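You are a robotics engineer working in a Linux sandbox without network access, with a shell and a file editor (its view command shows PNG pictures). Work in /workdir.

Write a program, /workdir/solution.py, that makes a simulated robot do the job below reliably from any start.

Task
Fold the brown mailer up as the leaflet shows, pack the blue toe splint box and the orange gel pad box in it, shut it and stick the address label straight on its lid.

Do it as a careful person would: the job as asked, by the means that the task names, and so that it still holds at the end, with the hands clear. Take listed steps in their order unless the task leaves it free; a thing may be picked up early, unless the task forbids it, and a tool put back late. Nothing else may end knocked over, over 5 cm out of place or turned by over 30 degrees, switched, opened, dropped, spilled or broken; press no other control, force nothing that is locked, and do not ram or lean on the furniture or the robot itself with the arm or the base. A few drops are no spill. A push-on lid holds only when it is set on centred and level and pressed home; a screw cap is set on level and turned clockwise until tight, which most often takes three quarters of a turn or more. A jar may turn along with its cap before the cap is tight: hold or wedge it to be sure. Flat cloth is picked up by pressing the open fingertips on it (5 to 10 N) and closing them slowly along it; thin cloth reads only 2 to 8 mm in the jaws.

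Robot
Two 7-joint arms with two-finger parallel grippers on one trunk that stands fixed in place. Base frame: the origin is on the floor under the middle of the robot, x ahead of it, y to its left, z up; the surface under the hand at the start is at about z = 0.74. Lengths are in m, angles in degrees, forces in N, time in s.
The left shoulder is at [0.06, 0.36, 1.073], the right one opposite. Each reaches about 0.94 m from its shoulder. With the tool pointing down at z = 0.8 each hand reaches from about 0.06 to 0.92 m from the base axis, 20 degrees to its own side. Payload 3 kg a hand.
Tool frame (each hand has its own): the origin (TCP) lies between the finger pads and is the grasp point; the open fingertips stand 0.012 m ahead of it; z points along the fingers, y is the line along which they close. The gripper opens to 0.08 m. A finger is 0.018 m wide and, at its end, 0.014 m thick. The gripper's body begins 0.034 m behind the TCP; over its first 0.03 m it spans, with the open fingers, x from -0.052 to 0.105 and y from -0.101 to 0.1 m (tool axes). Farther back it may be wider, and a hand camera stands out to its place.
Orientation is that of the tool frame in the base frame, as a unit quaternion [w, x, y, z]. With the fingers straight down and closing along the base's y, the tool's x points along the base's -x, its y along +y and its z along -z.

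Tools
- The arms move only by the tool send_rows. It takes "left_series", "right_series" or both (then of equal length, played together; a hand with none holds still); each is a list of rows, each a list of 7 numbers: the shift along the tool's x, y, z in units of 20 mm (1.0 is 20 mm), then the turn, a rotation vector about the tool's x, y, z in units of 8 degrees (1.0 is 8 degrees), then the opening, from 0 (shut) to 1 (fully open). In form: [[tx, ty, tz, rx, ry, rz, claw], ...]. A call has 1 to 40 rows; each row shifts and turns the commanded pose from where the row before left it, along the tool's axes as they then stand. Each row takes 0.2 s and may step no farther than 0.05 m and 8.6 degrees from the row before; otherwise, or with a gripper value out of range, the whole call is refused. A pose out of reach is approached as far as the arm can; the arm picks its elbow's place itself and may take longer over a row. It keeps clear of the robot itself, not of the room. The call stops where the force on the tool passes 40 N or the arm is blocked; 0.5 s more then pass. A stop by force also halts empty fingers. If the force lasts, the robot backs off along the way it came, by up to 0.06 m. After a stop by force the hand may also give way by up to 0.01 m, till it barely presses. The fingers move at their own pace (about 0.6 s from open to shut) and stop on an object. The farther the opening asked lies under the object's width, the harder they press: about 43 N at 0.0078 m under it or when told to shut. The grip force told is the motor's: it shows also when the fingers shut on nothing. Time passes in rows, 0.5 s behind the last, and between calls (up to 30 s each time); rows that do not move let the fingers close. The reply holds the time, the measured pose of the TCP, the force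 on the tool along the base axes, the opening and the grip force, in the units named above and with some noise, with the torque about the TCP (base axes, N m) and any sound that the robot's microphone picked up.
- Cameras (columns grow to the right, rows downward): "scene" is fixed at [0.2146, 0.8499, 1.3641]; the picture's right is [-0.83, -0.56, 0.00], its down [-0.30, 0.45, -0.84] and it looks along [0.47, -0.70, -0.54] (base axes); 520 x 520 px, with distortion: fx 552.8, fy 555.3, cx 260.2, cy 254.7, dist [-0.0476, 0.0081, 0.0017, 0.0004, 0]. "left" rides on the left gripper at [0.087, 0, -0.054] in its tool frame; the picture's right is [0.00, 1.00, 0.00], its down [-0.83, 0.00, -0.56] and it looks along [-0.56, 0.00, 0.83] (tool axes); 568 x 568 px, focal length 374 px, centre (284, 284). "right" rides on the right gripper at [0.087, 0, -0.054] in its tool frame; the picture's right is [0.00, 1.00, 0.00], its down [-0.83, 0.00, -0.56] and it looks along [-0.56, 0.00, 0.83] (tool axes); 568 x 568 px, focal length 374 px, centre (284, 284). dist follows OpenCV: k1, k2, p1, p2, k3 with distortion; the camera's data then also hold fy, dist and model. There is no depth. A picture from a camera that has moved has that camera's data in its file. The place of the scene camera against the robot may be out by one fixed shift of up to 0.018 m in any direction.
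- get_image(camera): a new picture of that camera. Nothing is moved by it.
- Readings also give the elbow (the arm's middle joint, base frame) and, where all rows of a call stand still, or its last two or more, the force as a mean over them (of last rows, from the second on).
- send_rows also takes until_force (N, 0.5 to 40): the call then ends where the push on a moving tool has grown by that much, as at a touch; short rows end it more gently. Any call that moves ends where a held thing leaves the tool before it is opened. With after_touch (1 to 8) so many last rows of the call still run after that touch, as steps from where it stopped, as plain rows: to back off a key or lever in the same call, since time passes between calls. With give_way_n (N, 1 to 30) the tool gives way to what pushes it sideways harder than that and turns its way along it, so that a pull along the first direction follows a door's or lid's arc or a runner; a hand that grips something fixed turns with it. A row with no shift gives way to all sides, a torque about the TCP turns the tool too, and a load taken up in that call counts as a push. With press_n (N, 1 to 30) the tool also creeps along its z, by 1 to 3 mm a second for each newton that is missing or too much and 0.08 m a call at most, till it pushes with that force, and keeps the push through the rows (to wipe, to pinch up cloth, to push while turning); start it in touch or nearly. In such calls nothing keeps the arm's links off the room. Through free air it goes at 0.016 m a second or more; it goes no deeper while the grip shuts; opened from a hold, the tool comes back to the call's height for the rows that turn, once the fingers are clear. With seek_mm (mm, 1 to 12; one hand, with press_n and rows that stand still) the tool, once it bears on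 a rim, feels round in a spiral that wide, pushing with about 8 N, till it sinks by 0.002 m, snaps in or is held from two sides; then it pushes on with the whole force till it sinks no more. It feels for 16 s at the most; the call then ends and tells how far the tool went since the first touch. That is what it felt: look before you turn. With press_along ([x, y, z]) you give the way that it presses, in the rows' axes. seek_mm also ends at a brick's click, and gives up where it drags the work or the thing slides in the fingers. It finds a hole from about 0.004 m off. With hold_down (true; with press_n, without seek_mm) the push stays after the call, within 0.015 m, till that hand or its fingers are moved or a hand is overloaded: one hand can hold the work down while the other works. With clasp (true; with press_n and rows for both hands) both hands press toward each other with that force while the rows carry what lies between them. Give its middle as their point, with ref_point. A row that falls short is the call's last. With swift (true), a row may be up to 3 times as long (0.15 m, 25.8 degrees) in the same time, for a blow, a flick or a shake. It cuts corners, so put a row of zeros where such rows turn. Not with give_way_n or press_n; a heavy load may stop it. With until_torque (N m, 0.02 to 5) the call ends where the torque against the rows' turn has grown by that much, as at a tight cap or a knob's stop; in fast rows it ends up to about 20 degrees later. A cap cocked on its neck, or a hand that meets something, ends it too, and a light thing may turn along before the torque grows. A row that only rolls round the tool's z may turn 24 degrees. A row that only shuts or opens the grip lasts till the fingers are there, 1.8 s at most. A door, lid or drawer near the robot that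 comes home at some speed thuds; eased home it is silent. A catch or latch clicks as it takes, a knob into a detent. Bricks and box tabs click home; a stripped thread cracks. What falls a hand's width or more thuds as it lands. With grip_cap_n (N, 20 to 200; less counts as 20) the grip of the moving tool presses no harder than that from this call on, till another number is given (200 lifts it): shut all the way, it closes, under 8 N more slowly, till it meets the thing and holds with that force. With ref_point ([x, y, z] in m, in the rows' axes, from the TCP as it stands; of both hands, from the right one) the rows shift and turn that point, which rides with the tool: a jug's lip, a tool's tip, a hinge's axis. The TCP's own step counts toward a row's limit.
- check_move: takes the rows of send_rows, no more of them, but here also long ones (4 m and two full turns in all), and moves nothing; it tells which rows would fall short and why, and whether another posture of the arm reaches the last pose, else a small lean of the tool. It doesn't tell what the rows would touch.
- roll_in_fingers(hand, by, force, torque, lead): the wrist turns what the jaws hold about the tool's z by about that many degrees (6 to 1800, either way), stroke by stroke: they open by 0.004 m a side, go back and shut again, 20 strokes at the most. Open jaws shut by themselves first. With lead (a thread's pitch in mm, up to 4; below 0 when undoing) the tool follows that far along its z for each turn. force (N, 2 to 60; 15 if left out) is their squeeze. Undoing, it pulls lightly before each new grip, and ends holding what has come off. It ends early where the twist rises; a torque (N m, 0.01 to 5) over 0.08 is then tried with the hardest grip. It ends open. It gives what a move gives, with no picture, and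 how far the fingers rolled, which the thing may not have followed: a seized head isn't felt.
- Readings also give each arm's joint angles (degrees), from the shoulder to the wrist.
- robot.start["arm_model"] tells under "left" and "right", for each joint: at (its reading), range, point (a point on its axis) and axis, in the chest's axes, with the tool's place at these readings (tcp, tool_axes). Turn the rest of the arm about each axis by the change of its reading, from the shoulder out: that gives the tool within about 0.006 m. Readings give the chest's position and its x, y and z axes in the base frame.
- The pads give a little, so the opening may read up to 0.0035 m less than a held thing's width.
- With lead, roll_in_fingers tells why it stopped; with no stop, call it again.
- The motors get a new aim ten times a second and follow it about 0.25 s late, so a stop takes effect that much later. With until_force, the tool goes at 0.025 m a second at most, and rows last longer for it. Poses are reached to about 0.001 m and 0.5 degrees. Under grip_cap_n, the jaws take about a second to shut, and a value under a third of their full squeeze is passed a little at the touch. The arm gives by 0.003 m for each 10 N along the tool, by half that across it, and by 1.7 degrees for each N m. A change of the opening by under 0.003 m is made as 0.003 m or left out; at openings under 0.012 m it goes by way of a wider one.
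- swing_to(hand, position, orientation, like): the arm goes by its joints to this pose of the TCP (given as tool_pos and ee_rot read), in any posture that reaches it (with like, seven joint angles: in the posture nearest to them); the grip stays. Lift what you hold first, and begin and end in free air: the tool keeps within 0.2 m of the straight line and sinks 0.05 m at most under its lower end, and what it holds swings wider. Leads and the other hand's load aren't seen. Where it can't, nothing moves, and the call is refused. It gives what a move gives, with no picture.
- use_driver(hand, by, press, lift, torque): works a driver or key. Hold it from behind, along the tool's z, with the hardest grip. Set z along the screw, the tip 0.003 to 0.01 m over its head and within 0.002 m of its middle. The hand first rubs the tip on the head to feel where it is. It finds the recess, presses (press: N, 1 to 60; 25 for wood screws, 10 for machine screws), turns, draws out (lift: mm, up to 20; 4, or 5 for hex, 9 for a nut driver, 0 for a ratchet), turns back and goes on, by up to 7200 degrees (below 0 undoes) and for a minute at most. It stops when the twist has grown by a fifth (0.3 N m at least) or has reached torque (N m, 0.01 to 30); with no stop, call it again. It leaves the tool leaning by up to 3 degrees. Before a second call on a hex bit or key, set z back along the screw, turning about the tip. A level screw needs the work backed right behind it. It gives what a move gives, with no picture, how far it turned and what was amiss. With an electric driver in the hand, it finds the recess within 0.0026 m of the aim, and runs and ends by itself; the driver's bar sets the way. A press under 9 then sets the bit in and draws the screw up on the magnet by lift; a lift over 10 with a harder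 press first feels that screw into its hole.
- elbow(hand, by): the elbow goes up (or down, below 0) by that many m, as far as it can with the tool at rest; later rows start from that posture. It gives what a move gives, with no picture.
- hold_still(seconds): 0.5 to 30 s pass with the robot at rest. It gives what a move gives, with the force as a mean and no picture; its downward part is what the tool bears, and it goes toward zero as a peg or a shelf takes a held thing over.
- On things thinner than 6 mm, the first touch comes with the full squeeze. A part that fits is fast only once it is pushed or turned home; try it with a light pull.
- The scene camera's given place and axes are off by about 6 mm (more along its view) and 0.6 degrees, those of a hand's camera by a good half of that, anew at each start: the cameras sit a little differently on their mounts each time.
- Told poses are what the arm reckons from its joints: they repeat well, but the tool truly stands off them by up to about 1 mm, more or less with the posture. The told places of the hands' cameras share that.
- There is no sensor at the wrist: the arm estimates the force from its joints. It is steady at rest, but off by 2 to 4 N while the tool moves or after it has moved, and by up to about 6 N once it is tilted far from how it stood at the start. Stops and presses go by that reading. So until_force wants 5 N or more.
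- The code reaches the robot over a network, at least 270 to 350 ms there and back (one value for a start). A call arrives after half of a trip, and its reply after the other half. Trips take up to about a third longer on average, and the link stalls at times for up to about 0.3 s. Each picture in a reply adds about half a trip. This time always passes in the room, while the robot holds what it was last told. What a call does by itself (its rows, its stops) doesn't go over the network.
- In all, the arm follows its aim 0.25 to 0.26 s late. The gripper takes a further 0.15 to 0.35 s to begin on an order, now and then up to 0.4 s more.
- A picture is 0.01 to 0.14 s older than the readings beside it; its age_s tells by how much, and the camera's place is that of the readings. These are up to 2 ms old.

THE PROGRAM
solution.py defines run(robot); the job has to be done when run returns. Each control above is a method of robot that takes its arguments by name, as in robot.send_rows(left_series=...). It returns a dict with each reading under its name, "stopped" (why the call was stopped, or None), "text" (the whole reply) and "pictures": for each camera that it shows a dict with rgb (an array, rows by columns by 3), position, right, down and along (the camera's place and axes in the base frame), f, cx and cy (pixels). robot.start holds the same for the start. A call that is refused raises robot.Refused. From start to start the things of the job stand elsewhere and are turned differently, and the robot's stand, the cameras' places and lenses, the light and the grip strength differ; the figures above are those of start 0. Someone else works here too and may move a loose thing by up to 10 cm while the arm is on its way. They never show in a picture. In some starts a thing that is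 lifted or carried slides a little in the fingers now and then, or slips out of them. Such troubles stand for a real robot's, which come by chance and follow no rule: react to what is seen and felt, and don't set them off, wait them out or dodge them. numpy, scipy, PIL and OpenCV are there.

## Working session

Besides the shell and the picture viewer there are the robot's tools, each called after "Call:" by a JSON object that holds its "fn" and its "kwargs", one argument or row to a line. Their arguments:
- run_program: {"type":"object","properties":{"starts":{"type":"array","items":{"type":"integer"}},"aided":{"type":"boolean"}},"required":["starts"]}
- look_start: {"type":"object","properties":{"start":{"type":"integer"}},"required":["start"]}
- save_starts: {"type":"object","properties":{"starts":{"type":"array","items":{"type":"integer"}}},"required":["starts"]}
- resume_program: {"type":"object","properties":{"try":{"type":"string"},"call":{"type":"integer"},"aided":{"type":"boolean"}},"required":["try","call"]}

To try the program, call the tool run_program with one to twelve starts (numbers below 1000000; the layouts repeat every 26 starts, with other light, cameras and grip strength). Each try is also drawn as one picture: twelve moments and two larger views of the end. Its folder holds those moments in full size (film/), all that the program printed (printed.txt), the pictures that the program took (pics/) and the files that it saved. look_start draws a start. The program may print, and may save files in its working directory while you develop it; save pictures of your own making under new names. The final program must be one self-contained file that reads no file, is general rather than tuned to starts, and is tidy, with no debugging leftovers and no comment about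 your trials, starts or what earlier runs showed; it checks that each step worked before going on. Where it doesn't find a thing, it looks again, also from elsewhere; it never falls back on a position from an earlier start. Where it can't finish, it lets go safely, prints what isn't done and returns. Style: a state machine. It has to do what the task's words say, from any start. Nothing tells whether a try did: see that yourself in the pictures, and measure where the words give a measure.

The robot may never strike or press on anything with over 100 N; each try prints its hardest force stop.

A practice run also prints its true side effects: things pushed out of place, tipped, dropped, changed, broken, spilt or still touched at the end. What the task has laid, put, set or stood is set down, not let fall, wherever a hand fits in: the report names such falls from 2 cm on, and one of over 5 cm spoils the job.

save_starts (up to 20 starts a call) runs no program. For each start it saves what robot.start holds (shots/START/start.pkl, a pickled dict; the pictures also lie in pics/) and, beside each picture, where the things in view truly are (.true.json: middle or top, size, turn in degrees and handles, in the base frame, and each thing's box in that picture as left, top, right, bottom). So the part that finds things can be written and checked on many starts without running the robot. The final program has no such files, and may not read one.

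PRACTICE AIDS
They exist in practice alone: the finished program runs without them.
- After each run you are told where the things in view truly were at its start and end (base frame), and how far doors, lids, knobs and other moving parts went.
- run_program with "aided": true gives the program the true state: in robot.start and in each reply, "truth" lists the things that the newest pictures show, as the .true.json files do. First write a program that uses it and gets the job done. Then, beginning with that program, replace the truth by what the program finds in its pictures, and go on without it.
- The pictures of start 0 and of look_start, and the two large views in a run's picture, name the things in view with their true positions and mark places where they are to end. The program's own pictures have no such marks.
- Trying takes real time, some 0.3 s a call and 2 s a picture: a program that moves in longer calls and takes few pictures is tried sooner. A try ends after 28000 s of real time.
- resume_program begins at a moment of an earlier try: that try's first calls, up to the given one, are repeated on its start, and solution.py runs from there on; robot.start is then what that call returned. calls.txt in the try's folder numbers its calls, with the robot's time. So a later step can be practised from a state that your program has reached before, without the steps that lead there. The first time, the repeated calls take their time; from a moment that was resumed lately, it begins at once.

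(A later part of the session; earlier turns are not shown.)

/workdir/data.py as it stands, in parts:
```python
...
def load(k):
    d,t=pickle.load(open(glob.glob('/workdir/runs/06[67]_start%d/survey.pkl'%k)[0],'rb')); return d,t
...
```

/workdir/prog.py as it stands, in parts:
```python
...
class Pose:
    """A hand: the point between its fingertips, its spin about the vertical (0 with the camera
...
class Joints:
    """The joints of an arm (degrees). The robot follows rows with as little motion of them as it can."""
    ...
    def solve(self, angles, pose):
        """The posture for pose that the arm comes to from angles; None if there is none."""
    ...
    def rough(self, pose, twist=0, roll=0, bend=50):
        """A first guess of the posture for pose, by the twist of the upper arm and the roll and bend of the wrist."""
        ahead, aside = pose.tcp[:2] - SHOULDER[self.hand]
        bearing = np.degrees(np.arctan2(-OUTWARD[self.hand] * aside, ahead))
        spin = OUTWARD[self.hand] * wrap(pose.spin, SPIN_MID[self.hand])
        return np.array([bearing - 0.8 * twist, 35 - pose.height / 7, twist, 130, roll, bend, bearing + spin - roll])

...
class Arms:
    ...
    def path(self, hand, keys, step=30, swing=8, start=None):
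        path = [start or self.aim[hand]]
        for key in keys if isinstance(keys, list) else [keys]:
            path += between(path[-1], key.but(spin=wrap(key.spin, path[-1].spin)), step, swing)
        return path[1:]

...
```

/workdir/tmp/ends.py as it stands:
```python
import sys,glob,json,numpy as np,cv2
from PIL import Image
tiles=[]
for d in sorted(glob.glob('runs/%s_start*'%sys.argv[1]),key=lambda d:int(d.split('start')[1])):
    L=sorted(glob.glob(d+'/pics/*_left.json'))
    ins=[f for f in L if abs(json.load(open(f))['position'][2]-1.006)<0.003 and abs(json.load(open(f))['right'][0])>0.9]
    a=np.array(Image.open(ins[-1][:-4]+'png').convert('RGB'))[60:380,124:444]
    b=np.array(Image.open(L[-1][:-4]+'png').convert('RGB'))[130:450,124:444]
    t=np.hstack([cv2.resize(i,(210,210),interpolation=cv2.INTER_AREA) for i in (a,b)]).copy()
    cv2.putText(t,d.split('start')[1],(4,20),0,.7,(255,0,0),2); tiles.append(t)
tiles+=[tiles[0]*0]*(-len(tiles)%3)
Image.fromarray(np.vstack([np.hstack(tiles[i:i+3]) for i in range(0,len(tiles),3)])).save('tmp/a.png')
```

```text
truly, at the end (base frame, m): brown mailer middle [0.491, 0.1, 0.741], turned -90.0 degrees; blue toe splint box middle [0.495, 0.099, 0.752], turned 90.0 degrees; brown mailer inside top [0.495, 0.1, 0.743], turned -90.0 degrees; orange gel pad box middle [0.874, 0.312, 0.748], turned 170.0 degrees; address label middle [0.716, -0.289, 0.815], turned -118.0 degrees; brown mailer right lid wing middle [0.589, 0.016, 0.846], turned to 87.0 degrees (shut 90.0, open 0.0); brown mailer right wall top middle [0.49, 0.009, 0.803], turned to 88.0 degrees (shut 90.0, open 0.0); brown mailer right back ear middle [0.522, 0.009, 0.771], turned to 89.5 degrees (shut 90.0, open 0.0); brown mailer right outer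 wall middle [0.49, 0.006, 0.772], turned to 89.5 degrees (shut 90.0, open 0.0); brown mailer right inner wall middle [0.49, 0.013, 0.773], turned to 91.4 degrees (shut 90.0, open 0.0); brown mailer tuck flap middle [0.655, 0.099, 0.874], turned to 50.4 degrees (shut 90.0, open 0.0); brown mailer right front ear middle [0.459, 0.01, 0.77], turned to 89.5 degrees (shut 90.0, open 0.0); brown mailer lid middle [0.598, 0.099, 0.825], turned to -65.0 degrees (shut 90.0, open 0.0); brown mailer left lid wing middle [0.59, 0.182, 0.846], turned to 87.5 degrees (shut 90.0, open 0.0); brown mailer back wall middle [0.548, 0.099, 0.772], turned to 89.3 degrees (shut 90.0, open 0.0); leaflet middle [0.975, 0.025, 0.873], turned -96.0 degrees
truly, parts that move: brown mailer right lid wing turns from 90 (shut) to 0 (open) degrees: 0 at the start, 0 to 149.9 on the way, 87 at the end; brown mailer tuck flap turns from 90 (shut) to 0 (open) degrees: -0 at the start, -0 to 160.8 on the way, 50.4 at the end; brown mailer right back ear turns from 90 (shut) to 0 (open) degrees: 0 at the start, -73.5 to 136.3 on the way, 89.5 at the end; brown mailer lid turns from 90 (shut) to 0 (open) degrees: -0 at the start, -114.3 to 4 on the way, -65 at the end; brown mailer left front ear turns from 90 (shut) to 0 (open) degrees: -0 at the start, -0 to 149 on the way, 89.5 at the end; brown mailer left inner wall turns from 90 (shut) to 0 (open) degrees: 0 at the start, 0 to 107.6 on the way, 91.2 at the end; brown mailer left wall top turns from 90 (shut) to 0 (open) degrees: 0 at the start, 0 to 99.3 on the way, 88.1 at the end; brown mailer left outer wall turns from 90 (shut) to 0 (open) degrees: -0 at the start, -0.4 to 90.4 on the way, 89.5 at the end
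Could not move the two boxes out of the way: the orange box has moved.
Could not move the two boxes out of the way: a pose was out of reach.
The left hand is not clear: a pose was out of reach.
Could not crease the tuck flap: a hand was stopped: stopped in row 3 (left hand): the force on the tool passed its limit at 40 N (th.
Could not pack the gel pad box: a pose was out of reach.
Could not pack the gel pad box: a pose was out of reach.
Could not pack the gel pad box: a pose was out of reach.
Could not pack the gel pad box: a pose was out of reach.
Not done: pack the gel pad box; shut the lid; lay the label on the lid; press the label down.

start 6016: the program ran to its end; ended at 1052 s after 472 calls; force stops 0; side effects: none; picture: runs/093_start6016/film.png
truly, at the start (base frame, m): brown mailer middle [0.539, 0.107, 0.741], turned -85.0 degrees; blue toe splint box middle [0.55, 0.437, 0.749], turned 19.0 degrees; brown mailer inside top [0.543, 0.107, 0.743], turned -85.0 degrees; orange gel pad box middle [0.754, 0.361, 0.748], turned -117.0 degrees; address label middle [0.662, -0.206, 0.815], turned -68.0 degrees; brown mailer left inner wall middle [0.521, 0.297, 0.741], turned to 0.0 degrees (shut 90.0, open 0.0); brown mailer left wall top middle [0.524, 0.264, 0.741], turned to 0.0 degrees (shut 90.0, open 0.0); brown mailer left front ear middle [0.443, 0.214, 0.741], turned to -0.0 degrees (shut 90.0, open 0.0); brown mailer left outer wall middle [0.527, 0.23, 0.741], turned to -0.0 degrees (shut 90.0, open 0.0); brown mailer right front ear middle [0.464, -0.015, 0.741], turned to -0.0 degrees (shut 90.0, open 0.0); brown mailer left back ear middle [0.614, 0.229, 0.741], turned to 0.0 degrees (shut 90.0, open 0.0); brown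 mailer front wall middle [0.452, 0.099, 0.741], turned to -0.0 degrees (shut 90.0, open 0.0); brown mailer right outer wall middle [0.55, -0.017, 0.741], turned to -0.0 degrees (shut 90.0, open 0.0); brown mailer right wall top middle [0.553, -0.05, 0.741], turned to 0.0 degrees (shut 90.0, open 0.0); brown mailer right inner wall middle [0.556, -0.083, 0.741], turned to 0.0 degrees (shut 90.0, open 0.0); brown mailer left lid wing middle [0.702, 0.227, 0.741], turned to 0.0 degrees (shut 90.0, open 0.0)
truly, at the end (base frame, m): brown mailer middle [0.573, 0.135, 0.741], turned 1.0 degrees; address label middle [0.574, 0.136, 0.802], turned 2.0 degrees; brown mailer front wall middle [0.574, 0.078, 0.772], turned to 89.2 degrees (shut 90.0, open 0.0); brown mailer tuck flap middle [0.574, 0.081, 0.771], turned to 88.3 degrees (shut 90.0, open 0.0); brown mailer lid middle [0.573, 0.135, 0.8], turned to 91.3 degrees (shut 90.0, open 0.0); brown mailer left wall top middle [0.483, 0.133, 0.803], turned to 88.7 degrees (shut 90.0, open 0.0); brown mailer right wall top middle [0.663, 0.136, 0.803], turned to 85.9 degrees (shut 90.0, open 0.0); brown mailer left lid wing middle [0.491, 0.134, 0.778], turned to 89.0 degrees (shut 90.0, open 0.0); brown mailer right lid wing middle [0.656, 0.137, 0.778], turned to 89.0 degrees (shut 90.0, open 0.0); brown mailer left inner wall middle [0.487, 0.133, 0.773], turned to 90.7 degrees (shut 90.0, open 0.0); brown mailer right inner wall middle [0.66, 0.136, 0.773], turned to 93.4 degrees (shut 90.0, open 0.0); brown mailer left outer wall middle [0.48, 0.133, 0.772], turned to 89.5 degrees (shut 90.0, open 0.0); label feeder middle [0.702, -0.19, 0.777], turned -68.0 degrees; brown mailer right outer wall middle [0.667,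 0.136, 0.772], turned to 89.6 degrees (shut 90.0, open 0.0); brown mailer back wall middle [0.572, 0.19, 0.772], turned to 91.2 degrees (shut 90.0, open 0.0)
truly, parts that move: brown mailer left inner wall turns from 90 (shut) to 0 (open) degrees: 0 at the start, 0 to 109.9 on the way, 90.7 at the end; brown mailer left wall top turns from 90 (shut) to 0 (open) degrees: 0 at the start, 0 to 99.2 on the way, 88.7 at the end; brown mailer left front ear turns from 90 (shut) to 0 (open) degrees: -0 at the start, -0 to 150.2 on the way, 89.5 at the end; brown mailer left outer wall turns from 90 (shut) to 0 (open) degrees: -0 at the start, -0.3 to 90.4 on the way, 89.5 at the end; brown mailer right front ear turns from 90 (shut) to 0 (open) degrees: -0 at the start, -0 to 146.2 on the way, 89.5 at the end; brown mailer left back ear turns from 90 (shut) to 0 (open) degrees: 0 at the start, -73.4 to 138.7 on the way, 89.5 at the end; brown mailer front wall turns from 90 (shut) to 0 (open) degrees: -0 at the start, -0 to 132 on the way, 89.2 at the end; brown mailer right outer wall turns from 90 (shut) to 0 (open) degrees: -0 at the start, -0 to 90.5 on the way, 89.6 at the end
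Could not move the two boxes out of the way: the blue box has moved.
The mailer is packed, shut and labelled.

start 7019: the program ran to its end; ended at 1051 s after 462 calls; force stops 0; side effects: none; picture: runs/093_start7019/film.png
truly, at the start (base frame, m): brown mailer middle [0.6, 0.144, 0.742], turned -79.0 degrees; blue toe splint box middle [0.555, 0.468, 0.749], turned 45.0 degrees; brown mailer inside top [0.604, 0.145, 0.743], turned -79.0 degrees; orange gel pad box middle [0.671, 0.433, 0.748], turned 169.0 degrees; address label middle [0.755, -0.191, 0.815], turned -126.0 degrees; brown mailer right front ear middle [0.539, 0.015, 0.742], turned to -0.0 degrees (shut 90.0, open 0.0); brown mailer right inner wall middle [0.638, -0.043, 0.741], turned to 0.0 degrees (shut 90.0, open 0.0); brown mailer right wall top middle [0.631, -0.011, 0.742], turned to 0.0 degrees (shut 90.0, open 0.0); brown mailer right outer wall middle [0.625, 0.023, 0.742], turned to -0.0 degrees (shut 90.0, open 0.0); brown mailer front wall middle [0.515, 0.127, 0.742], turned to 0.0 degrees (shut 90.0, open 0.0); brown mailer right back ear middle [0.707, 0.048, 0.742], turned to -0.0 degrees (shut 90.0, open 0.0); brown mailer left front ear middle [0.494, 0.24, 0.741], turned to 0.0 degrees (shut 90.0, open 0.0); brown mailer left inner wall middle [0.563, 0.332, 0.742], turned to -0.0 degrees (shut 90.0, open 0.0); brown mailer left wall top middle [0.569, 0.299, 0.742], turned to -0.0 degrees (shut 90.0, open 0.0); brown mailer left outer wall middle [0.576, 0.266, 0.742], turned to 0.0 degrees (shut 90.0, open 0.0); brown mailer back wall middle [0.686, 0.161, 0.742], turned to 0.0 degrees (shut 90.0, open 0.0)
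truly, at the end (base frame, m): brown mailer middle [0.523, 0.095, 0.741], turned 1.0 degrees; address label middle [0.524, 0.096, 0.802], turned 2.0 degrees; brown mailer front wall middle [0.525, 0.038, 0.772], turned to 89.3 degrees (shut 90.0, open 0.0); brown mailer tuck flap middle [0.524, 0.041, 0.771], turned to 88.3 degrees (shut 90.0, open 0.0); brown mailer lid middle [0.523, 0.095, 0.8], turned to 91.3 degrees (shut 90.0, open 0.0); brown mailer left wall top middle [0.433, 0.093, 0.803], turned to 88.6 degrees (shut 90.0, open 0.0); brown mailer right wall top middle [0.614, 0.096, 0.803], turned to 86.5 degrees (shut 90.0, open 0.0); brown mailer left lid wing middle [0.441, 0.093, 0.778], turned to 89.0 degrees (shut 90.0, open 0.0); brown mailer right lid wing middle [0.606, 0.097, 0.778], turned to 89.0 degrees (shut 90.0, open 0.0); brown mailer left inner wall middle [0.437, 0.093, 0.773], turned to 90.8 degrees (shut 90.0, open 0.0); brown mailer left outer wall middle [0.43, 0.093, 0.772], turned to 89.5 degrees (shut 90.0, open 0.0); brown mailer right inner wall middle [0.61, 0.096, 0.773], turned to 92.9 degrees (shut 90.0, open 0.0); brown mailer right outer wall middle [0.617, 0.097, 0.772], turned to 89.6 degrees (shut 90.0, open 0.0); brown mailer back wall middle [0.522, 0.15, 0.772], turned to 91.1 degrees (shut 90.0, open 0.0); label feeder middle [0.79, -0.216, 0.777], turned -126.0 degrees
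truly, parts that move: brown mailer right front ear turns from 90 (shut) to 0 (open) degrees: -0 at the start, -0 to 149.4 on the way, 89.5 at the end; brown mailer right inner wall turns from 90 (shut) to 0 (open) degrees: 0 at the start, 0 to 124.2 on the way, 92.9 at the end; brown mailer right wall top turns from 90 (shut) to 0 (open) degrees: 0 at the start, 0 to 89.2 on the way, 86.5 at the end; brown mailer right outer wall turns from 90 (shut) to 0 (open) degrees: -0 at the start, -0 to 90.5 on the way, 89.6 at the end; brown mailer front wall turns from 90 (shut) to 0 (open) degrees: 0 at the start, 0 to 131.5 on the way, 89.3 at the end; brown mailer right back ear turns from 90 (shut) to 0 (open) degrees: -0 at the start, -71.7 to 129.6 on the way, 89.5 at the end; brown mailer left front ear turns from 90 (shut) to 0 (open) degrees: 0 at the start, 0 to 148.5 on the way, 89.5 at the end; brown mailer left inner wall turns from 90 (shut) to 0 (open) degrees: -0 at the start, -0 to 108.1 on the way, 90.8 at the end
Could not pack the toe splint box: the blue box slipped out of the fingers.
The mailer is packed, shut and labelled.

start 8022: the program ran to its end; ended at 1080 s after 486 calls; force stops 0; side effects: none; picture: runs/093_start8022/film.png
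truly, at the start (base frame, m): brown mailer middle [0.569, 0.002, 0.741], turned 39.0 degrees; blue toe splint box middle [0.513, 0.421, 0.749], turned 146.0 degrees; brown mailer inside top [0.567, 0.005, 0.743], turned 39.0 degrees; orange gel pad box middle [0.679, 0.488, 0.748], turned -154.0 degrees; address label middle [0.5, -0.233, 0.815], turned -85.0 degrees; label feeder middle [0.543, -0.229, 0.777], turned -85.0 degrees; brown mailer front wall middle [0.624, -0.066, 0.741], turned to 0.0 degrees (shut 90.0, open 0.0); brown mailer left front ear middle [0.534, -0.137, 0.741], turned to -0.0 degrees (shut 90.0, open 0.0); brown mailer right front ear middle [0.713, 0.007, 0.741], turned to -0.0 degrees (shut 90.0, open 0.0); brown mailer left outer wall middle [0.473, -0.076, 0.741], turned to -0.0 degrees (shut 90.0, open 0.0); brown mailer left wall top middle [0.446, -0.097, 0.741], turned to 0.0 degrees (shut 90.0, open 0.0); brown mailer right outer wall middle [0.666, 0.08, 0.741], turned to -0.0 degrees (shut 90.0, open 0.0); brown mailer right lid wing middle [0.542, 0.202, 0.741], turned to 0.0 degrees (shut 90.0, open 0.0); brown mailer left inner wall middle [0.421, -0.118, 0.741], turned to 0.0 degrees (shut 90.0, open 0.0); brown mailer right wall top middle [0.692, 0.101, 0.741], turned to 0.0 degrees (shut 90.0, open 0.0); brown mailer back wall middle [0.515, 0.07, 0.741], turned to -0.0 degrees (shut 90.0, open 0.0)
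truly, at the end (base frame, m): brown mailer middle [0.526, 0.137, 0.741], turned 1.0 degrees; address label middle [0.526, 0.139, 0.802], turned 1.0 degrees; brown mailer front wall middle [0.526, 0.08, 0.772], turned to 89.3 degrees (shut 90.0, open 0.0); brown mailer tuck flap middle [0.526, 0.083, 0.771], turned to 88.3 degrees (shut 90.0, open 0.0); brown mailer lid middle [0.526, 0.137, 0.8], turned to 91.3 degrees (shut 90.0, open 0.0); brown mailer left wall top middle [0.436, 0.136, 0.803], turned to 88.2 degrees (shut 90.0, open 0.0); brown mailer right wall top middle [0.616, 0.137, 0.803], turned to 86.1 degrees (shut 90.0, open 0.0); brown mailer left lid wing middle [0.443, 0.136, 0.778], turned to 89.0 degrees (shut 90.0, open 0.0); brown mailer right lid wing middle [0.608, 0.138, 0.778], turned to 89.0 degrees (shut 90.0, open 0.0); brown mailer left inner wall middle [0.439, 0.136, 0.773], turned to 91.1 degrees (shut 90.0, open 0.0); brown mailer right inner wall middle [0.612, 0.137, 0.773], turned to 93.3 degrees (shut 90.0, open 0.0); label feeder middle [0.543, -0.229, 0.777], turned -85.0 degrees; brown mailer left outer wall middle [0.432, 0.136, 0.772], turned to 89.5 degrees (shut 90.0, open 0.0); brown mailer right outer wall middle [0.619, 0.137, 0.772], turned to 89.6 degrees (shut 90.0, open 0.0); brown mailer back wall middle [0.525, 0.192, 0.772], turned to 91.1 degrees (shut 90.0, open 0.0)
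truly, parts that move: brown mailer front wall turns from 90 (shut) to 0 (open) degrees: 0 at the start, 0 to 132.6 on the way, 89.3 at the end; brown mailer left front ear turns from 90 (shut) to 0 (open) degrees: -0 at the start, -0 to 146.5 on the way, 89.5 at the end; brown mailer right front ear turns from 90 (shut) to 0 (open) degrees: -0 at the start, -0 to 149.7 on the way, 89.5 at the end; brown mailer left outer wall turns from 90 (shut) to 0 (open) degrees: -0 at the start, -0.4 to 90.4 on the way, 89.5 at the end; brown mailer left wall top turns from 90 (shut) to 0 (open) degrees: 0 at the start, 0 to 98.6 on the way, 88.2 at the end; brown mailer right outer wall turns from 90 (shut) to 0 (open) degrees: -0 at the start, -0 to 90.4 on the way, 89.6 at the end; brown mailer right lid wing turns from 90 (shut) to 0 (open) degrees: 0 at the start, 0 to 148.8 on the way, 89 at the end; brown mailer left inner wall turns from 90 (shut) to 0 (open) degrees: 0 at the start, 0 to 108.8 on the way, 91.1 at the end
Could not pack the toe splint box: the blue box slipped out of the fingers.
Could not pack the gel pad box: the orange box slipped out of the fingers.
The mailer is packed, shut and labelled.

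start 9025: the program ran to its end; ended at 1043 s after 445 calls; force stops 0; side effects: none; picture: runs/093_start9025/film.png
truly, at the start (base frame, m): brown mailer middle [0.599, -0.007, 0.741], turned -60.0 degrees; blue toe splint box middle [0.705, 0.278, 0.749], turned 32.0 degrees; brown mailer inside top [0.603, -0.005, 0.743], turned -60.0 degrees; orange gel pad box middle [0.505, 0.388, 0.748], turned -125.0 degrees; address label middle [0.747, -0.354, 0.815], turned -60.0 degrees; brown mailer right front ear middle [0.582, -0.149, 0.741], turned to -0.0 degrees (shut 90.0, open 0.0); brown mailer right inner wall middle [0.694, -0.173, 0.741], turned to 0.0 degrees (shut 90.0, open 0.0); brown mailer right wall top middle [0.678, -0.144, 0.741], turned to 0.0 degrees (shut 90.0, open 0.0); label feeder middle [0.785, -0.333, 0.777], turned -60.0 degrees; brown mailer right outer wall middle [0.661, -0.115, 0.741], turned to -0.0 degrees (shut 90.0, open 0.0); brown mailer front wall middle [0.524, -0.05, 0.741], turned to 0.0 degrees (shut 90.0, open 0.0); brown mailer right back ear middle [0.731, -0.064, 0.741], turned to 0.0 degrees (shut 90.0, open 0.0); brown mailer left lid wing middle [0.698, 0.17, 0.741], turned to 0.0 degrees (shut 90.0, open 0.0); brown mailer left back ear middle [0.617, 0.135, 0.741], turned to 0.0 degrees (shut 90.0, open 0.0); brown mailer left inner wall middle [0.504, 0.159, 0.741], turned to 0.0 degrees (shut 90.0, open 0.0); brown mailer left wall top middle [0.521, 0.13, 0.741], turned to 0.0 degrees (shut 90.0, open 0.0)
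truly, at the end (base frame, m): brown mailer middle [0.578, 0.095, 0.741], turned 0.0 degrees; address label middle [0.577, 0.098, 0.802], turned 0.0 degrees; brown mailer front wall middle [0.577, 0.039, 0.772], turned to 89.3 degrees (shut 90.0, open 0.0); brown mailer tuck flap middle [0.577, 0.042, 0.771], turned to 88.2 degrees (shut 90.0, open 0.0); brown mailer lid middle [0.578, 0.096, 0.8], turned to 91.3 degrees (shut 90.0, open 0.0); brown mailer right wall top middle [0.668, 0.095, 0.803], turned to 86.2 degrees (shut 90.0, open 0.0); brown mailer left wall top middle [0.487, 0.096, 0.803], turned to 88.2 degrees (shut 90.0, open 0.0); brown mailer right lid wing middle [0.66, 0.096, 0.778], turned to 89.0 degrees (shut 90.0, open 0.0); brown mailer left lid wing middle [0.495, 0.096, 0.778], turned to 89.0 degrees (shut 90.0, open 0.0); brown mailer right inner wall middle [0.664, 0.095, 0.773], turned to 93.1 degrees (shut 90.0, open 0.0); brown mailer left inner wall middle [0.491, 0.096, 0.773], turned to 91.2 degrees (shut 90.0, open 0.0); brown mailer right outer wall middle [0.671, 0.095, 0.772], turned to 89.6 degrees (shut 90.0, open 0.0); brown mailer left outer wall middle [0.484, 0.096, 0.772], turned to 89.5 degrees (shut 90.0, open 0.0); brown mailer back wall middle [0.578, 0.151, 0.772], turned to 91.1 degrees (shut 90.0, open 0.0); label feeder middle [0.784, -0.333, 0.777], turned -60.0 degrees
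truly, parts that move: brown mailer right front ear turns from 90 (shut) to 0 (open) degrees: -0 at the start, -0.3 to 147.3 on the way, 89.5 at the end; brown mailer right inner wall turns from 90 (shut) to 0 (open) degrees: 0 at the start, 0 to 119.8 on the way, 93.1 at the end; brown mailer right wall top turns from 90 (shut) to 0 (open) degrees: 0 at the start, -0.1 to 89.1 on the way, 86.2 at the end; brown mailer right outer wall turns from 90 (shut) to 0 (open) degrees: -0 at the start, -0 to 90.5 on the way, 89.6 at the end; brown mailer front wall turns from 90 (shut) to 0 (open) degrees: 0 at the start, 0 to 134.3 on the way, 89.3 at the end; brown mailer right back ear turns from 90 (shut) to 0 (open) degrees: 0 at the start, -69.5 to 139.3 on the way, 89.5 at the end; brown mailer left lid wing turns from 90 (shut) to 0 (open) degrees: 0 at the start, 0 to 149.9 on the way, 89 at the end; brown mailer left back ear turns from 90 (shut) to 0 (open) degrees: 0 at the start, -69.5 to 136.8 on the way, 89.5 at the end
The mailer is packed, shut and labelled.

start 10028: the program ran to its end; ended at 982 s after 441 calls; force stops 0; side effects: none; picture: runs/093_start10028/film.png
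truly, at the start (base frame, m): brown mailer middle [0.641, -0.143, 0.741], turned 27.0 degrees; blue toe splint box middle [0.525, 0.372, 0.749], turned 16.0 degrees; brown mailer inside top [0.639, -0.139, 0.743], turned 27.0 degrees; orange gel pad box middle [0.485, 0.219, 0.748], turned -16.0 degrees; address label middle [0.54, -0.392, 0.815], turned -81.0 degrees; brown mailer left wall top middle [0.501, -0.216, 0.741], turned to 0.0 degrees (shut 90.0, open 0.0); brown mailer left inner wall middle [0.472, -0.231, 0.741], turned to 0.0 degrees (shut 90.0, open 0.0); brown mailer left outer wall middle [0.531, -0.2, 0.741], turned to -0.0 degrees (shut 90.0, open 0.0); brown mailer left front ear middle [0.579, -0.272, 0.741], turned to -0.0 degrees (shut 90.0, open 0.0); label feeder middle [0.582, -0.385, 0.777], turned -81.0 degrees; brown mailer left back ear middle [0.5, -0.12, 0.741], turned to 0.0 degrees (shut 90.0, open 0.0); brown mailer tuck flap middle [0.524, 0.083, 0.741], turned to -0.0 degrees (shut 90.0, open 0.0); brown mailer right lid wing middle [0.654, 0.059, 0.741], turned to 0.0 degrees (shut 90.0, open 0.0); brown mailer front wall middle [0.681, -0.22, 0.741], turned to 0.0 degrees (shut 90.0, open 0.0); brown mailer lid middle [0.561, 0.01, 0.741], turned to -0.0 degrees (shut 90.0, open 0.0); brown mailer back wall middle [0.601, -0.065, 0.741], turned to -0.0 degrees (shut 90.0, open 0.0)
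truly, at the end (base frame, m): brown mailer middle [0.523, 0.099, 0.741], turned 0.0 degrees; address label middle [0.523, 0.099, 0.802], turned 1.0 degrees; brown mailer front wall middle [0.524, 0.042, 0.772], turned to 89.3 degrees (shut 90.0, open 0.0); brown mailer tuck flap middle [0.524, 0.045, 0.771], turned to 88.3 degrees (shut 90.0, open 0.0); brown mailer lid middle [0.523, 0.099, 0.8], turned to 91.3 degrees (shut 90.0, open 0.0); brown mailer left wall top middle [0.433, 0.098, 0.803], turned to 89.3 degrees (shut 90.0, open 0.0); brown mailer right wall top middle [0.614, 0.099, 0.803], turned to 86.1 degrees (shut 90.0, open 0.0); brown mailer left lid wing middle [0.441, 0.099, 0.778], turned to 89.0 degrees (shut 90.0, open 0.0); brown mailer right lid wing middle [0.606, 0.1, 0.778], turned to 89.0 degrees (shut 90.0, open 0.0); brown mailer left inner wall middle [0.437, 0.098, 0.773], turned to 90.1 degrees (shut 90.0, open 0.0); brown mailer right inner wall middle [0.61, 0.099, 0.773], turned to 93.2 degrees (shut 90.0, open 0.0); brown mailer left outer wall middle [0.43, 0.098, 0.772], turned to 89.5 degrees (shut 90.0, open 0.0); brown mailer right outer wall middle [0.617, 0.099, 0.772], turned to 89.6 degrees (shut 90.0, open 0.0); brown mailer back wall middle [0.523, 0.155, 0.772], turned to 91.1 degrees (shut 90.0, open 0.0); label feeder middle [0.582, -0.385, 0.777], turned -81.0 degrees
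truly, parts that move: brown mailer left wall top turns from 90 (shut) to 0 (open) degrees: 0 at the start, 0 to 98.5 on the way, 89.3 at the end; brown mailer left inner wall turns from 90 (shut) to 0 (open) degrees: 0 at the start, 0 to 105.9 on the way, 90.1 at the end; brown mailer left outer wall turns from 90 (shut) to 0 (open) degrees: -0 at the start, -0.3 to 90.4 on the way, 89.5 at the end; brown mailer left front ear turns from 90 (shut) to 0 (open) degrees: -0 at the start, -0 to 148.6 on the way, 89.5 at the end; brown mailer left back ear turns from 90 (shut) to 0 (open) degrees: 0 at the start, -71.9 to 136.7 on the way, 89.5 at the end; brown mailer tuck flap turns from 90 (shut) to 0 (open) degrees: -0 at the start, -0 to 163.1 on the way, 88.3 at the end; brown mailer right lid wing turns from 90 (shut) to 0 (open) degrees: 0 at the start, 0 to 149.8 on the way, 89 at the end; brown mailer front wall turns from 90 (shut) to 0 (open) degrees: 0 at the start, 0 to 132.8 on the way, 89.3 at the end
The mailer is packed, shut and labelled.

start 11031: the program ran to its end; ended at 1139 s after 520 calls; force stops 0; side effects: none; picture: runs/093_start11031/film.png
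truly, at the start (base frame, m): brown mailer middle [0.639, 0.002, 0.741], turned -8.0 degrees; blue toe splint box middle [0.618, 0.372, 0.749], turned 10.0 degrees; brown mailer inside top [0.639, 0.006, 0.743], turned -8.0 degrees; orange gel pad box middle [0.492, 0.326, 0.748], turned 107.0 degrees; address label middle [0.516, -0.269, 0.815], turned -118.0 degrees; label feeder middle [0.554, -0.289, 0.777], turned -118.0 degrees; brown mailer left front ear middle [0.513, -0.066, 0.741], turned to -0.0 degrees (shut 90.0, open 0.0); brown mailer front wall middle [0.627, -0.084, 0.741], turned to 0.0 degrees (shut 90.0, open 0.0); brown mailer left lid wing middle [0.56, 0.188, 0.741], turned to 0.0 degrees (shut 90.0, open 0.0); brown mailer tuck flap middle [0.675, 0.254, 0.741], turned to -0.0 degrees (shut 90.0, open 0.0); brown mailer left outer wall middle [0.516, 0.02, 0.741], turned to -0.0 degrees (shut 90.0, open 0.0); brown mailer left wall top middle [0.483, 0.025, 0.741], turned to 0.0 degrees (shut 90.0, open 0.0); brown mailer left inner wall middle [0.45, 0.029, 0.741], turned to 0.0 degrees (shut 90.0, open 0.0); brown mailer lid middle [0.663, 0.173, 0.741], turned to -0.0 degrees (shut 90.0, open 0.0); brown mailer right front ear middle [0.74, -0.099, 0.741], turned to -0.0 degrees (shut 90.0, open 0.0); brown mailer left back ear middle [0.537, 0.103, 0.741], turned to 0.0 degrees (shut 90.0, open 0.0)
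truly, at the end (base frame, m): brown mailer middle [0.526, 0.098, 0.741], turned 1.0 degrees; address label middle [0.526, 0.099, 0.802], turned 0.0 degrees; brown mailer front wall middle [0.526, 0.041, 0.772], turned to 89.3 degrees (shut 90.0, open 0.0); brown mailer tuck flap middle [0.526, 0.044, 0.771], turned to 88.3 degrees (shut 90.0, open 0.0); brown mailer lid middle [0.526, 0.098, 0.8], turned to 91.3 degrees (shut 90.0, open 0.0); brown mailer left wall top middle [0.435, 0.097, 0.803], turned to 88.6 degrees (shut 90.0, open 0.0); brown mailer right wall top middle [0.616, 0.099, 0.803], turned to 86.3 degrees (shut 90.0, open 0.0); brown mailer left lid wing middle [0.443, 0.097, 0.778], turned to 89.0 degrees (shut 90.0, open 0.0); brown mailer right lid wing middle [0.608, 0.1, 0.778], turned to 89.0 degrees (shut 90.0, open 0.0); brown mailer left inner wall middle [0.439, 0.097, 0.773], turned to 90.8 degrees (shut 90.0, open 0.0); brown mailer right inner wall middle [0.612, 0.099, 0.773], turned to 93.1 degrees (shut 90.0, open 0.0); brown mailer left outer wall middle [0.432, 0.097, 0.772], turned to 89.5 degrees (shut 90.0, open 0.0); brown mailer right outer wall middle [0.619, 0.099, 0.772], turned to 89.6 degrees (shut 90.0, open 0.0); brown mailer back wall middle [0.525, 0.154, 0.772], turned to 91.1 degrees (shut 90.0, open 0.0); label feeder middle [0.554, -0.289, 0.777], turned -118.0 degrees
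truly, parts that move: brown mailer left front ear turns from 90 (shut) to 0 (open) degrees: -0 at the start, -0 to 149.8 on the way, 89.5 at the end; brown mailer front wall turns from 90 (shut) to 0 (open) degrees: 0 at the start, 0 to 132.9 on the way, 89.3 at the end; brown mailer left lid wing turns from 90 (shut) to 0 (open) degrees: 0 at the start, 0 to 149.7 on the way, 89 at the end; brown mailer tuck flap turns from 90 (shut) to 0 (open) degrees: -0 at the start, -0 to 160.1 on the way, 88.3 at the end; brown mailer left outer wall turns from 90 (shut) to 0 (open) degrees: -0 at the start, -0.3 to 90.4 on the way, 89.5 at the end; brown mailer left wall top turns from 90 (shut) to 0 (open) degrees: 0 at the start, 0 to 99.2 on the way, 88.6 at the end; brown mailer left inner wall turns from 90 (shut) to 0 (open) degrees: 0 at the start, 0 to 109.2 on the way, 90.8 at the end; brown mailer lid turns from 90 (shut) to 0 (open) degrees: -0 at the start, -113.7 to 91.4 on the way, 91.3 at the end
Could not move the two boxes out of the way: the blue box slipped out of the fingers.
Could not pack the gel pad box: the orange box slipped out of the fingers.
Could not pack the gel pad box: the orange box slipped out of the fingers.
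The mailer is packed, shut and labelled.
```

```bash
cd /workdir; cmp solution.py tmp/prog_093.py && echo same; python3 tmp/ends.py 093 2>&1 | tail -2; python3 - <<'EOF'
import pickle,glob,numpy as np,sys
sys.path.insert(0,'/workdir')
import prog as P
st=pickle.load(open(sorted(glob.glob('shots/*/start.pkl'))[0],'rb'))
J=P.Joints(st,'left'); print(J.range.round())
for lean in (0,15,20,25,30):
    out=[]
    for h in (9,24,60,120,200):
        q=None; best=0
        for r in range(700,1000,5):
            p=P.Pose((0.06+r/1000,0.36,P.TABLE+h/1000),0,(-lean,0))
            q=J.solve(J.rough(p) if q is None else q,p)
            if q is None: break
            best=r; last=q
        out.append(best)
    print(lean,out,last.round())
EOF
```

```text
same
[[-164.  164.]
 [ -99.   99.]
 [-164.  164.]
 [   6.  174.]
 [-164.  164.]
 [ -33.  179.]
 [-209.  119.]]
0 [800, 800, 805, 805, 800] [ 0. 63. -0. 36.  0. 80.  0.]
15 [845, 850, 855, 860, 855] [ 0. 64. -0. 39. -0. 62.  0.]
20 [860, 860, 870, 875, 875] [ 0. 69. -0. 33. -0. 58.  0.]
25 [870, 875, 880, 890, 890] [ 0. 69. -0. 34. -0. 52.  0.]
30 [880, 885, 890, 900, 905] [ 0. 73. -0. 30. -0. 48.  0.]
```

View /workdir/tmp/a.png

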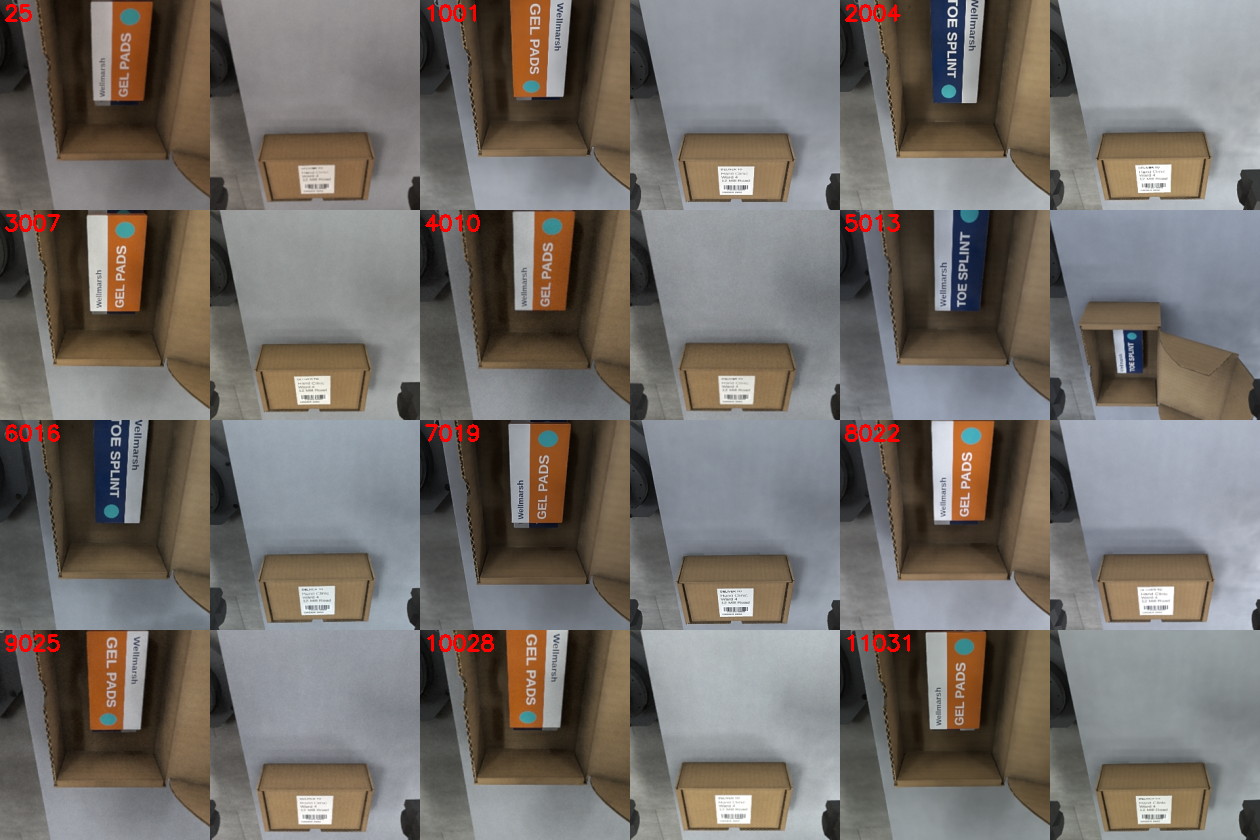

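```bash
cd /workdir && cat tmp/ends.py && cmp prog.py solution.py && echo same && wc -l src/*.py
```

```text
import sys,glob,json,numpy as np,cv2
from PIL import Image
tiles=[]
for d in sorted(glob.glob('runs/%s_start*'%sys.argv[1]),key=lambda d:int(d.split('start')[1])):
    L=sorted(glob.glob(d+'/pics/*_left.json'))
    ins=[f for f in L if abs(json.load(open(f))['position'][2]-1.006)<0.003 and abs(json.load(open(f))['right'][0])>0.9]
    a=np.array(Image.open(ins[-1][:-4]+'png').convert('RGB'))[60:380,124:444]
    b=np.array(Image.open(L[-1][:-4]+'png').convert('RGB'))[130:450,124:444]
    t=np.hstack([cv2.resize(i,(210,210),interpolation=cv2.INTER_AREA) for i in (a,b)]).copy()
    cv2.putText(t,d.split('start')[1],(4,20),0,.7,(255,0,0),2); tiles.append(t)
tiles+=[tiles[0]*0]*(-len(tiles)%3)
Image.fromarray(np.vstack([np.hstack(tiles[i:i+3]) for i in range(0,len(tiles),3)])).save('tmp/a.png')
same
  397 src/1_motion.py
  434 src/2_vision.py
  251 src/3_plan.py
  696 src/4_job.py
 1778 total
```

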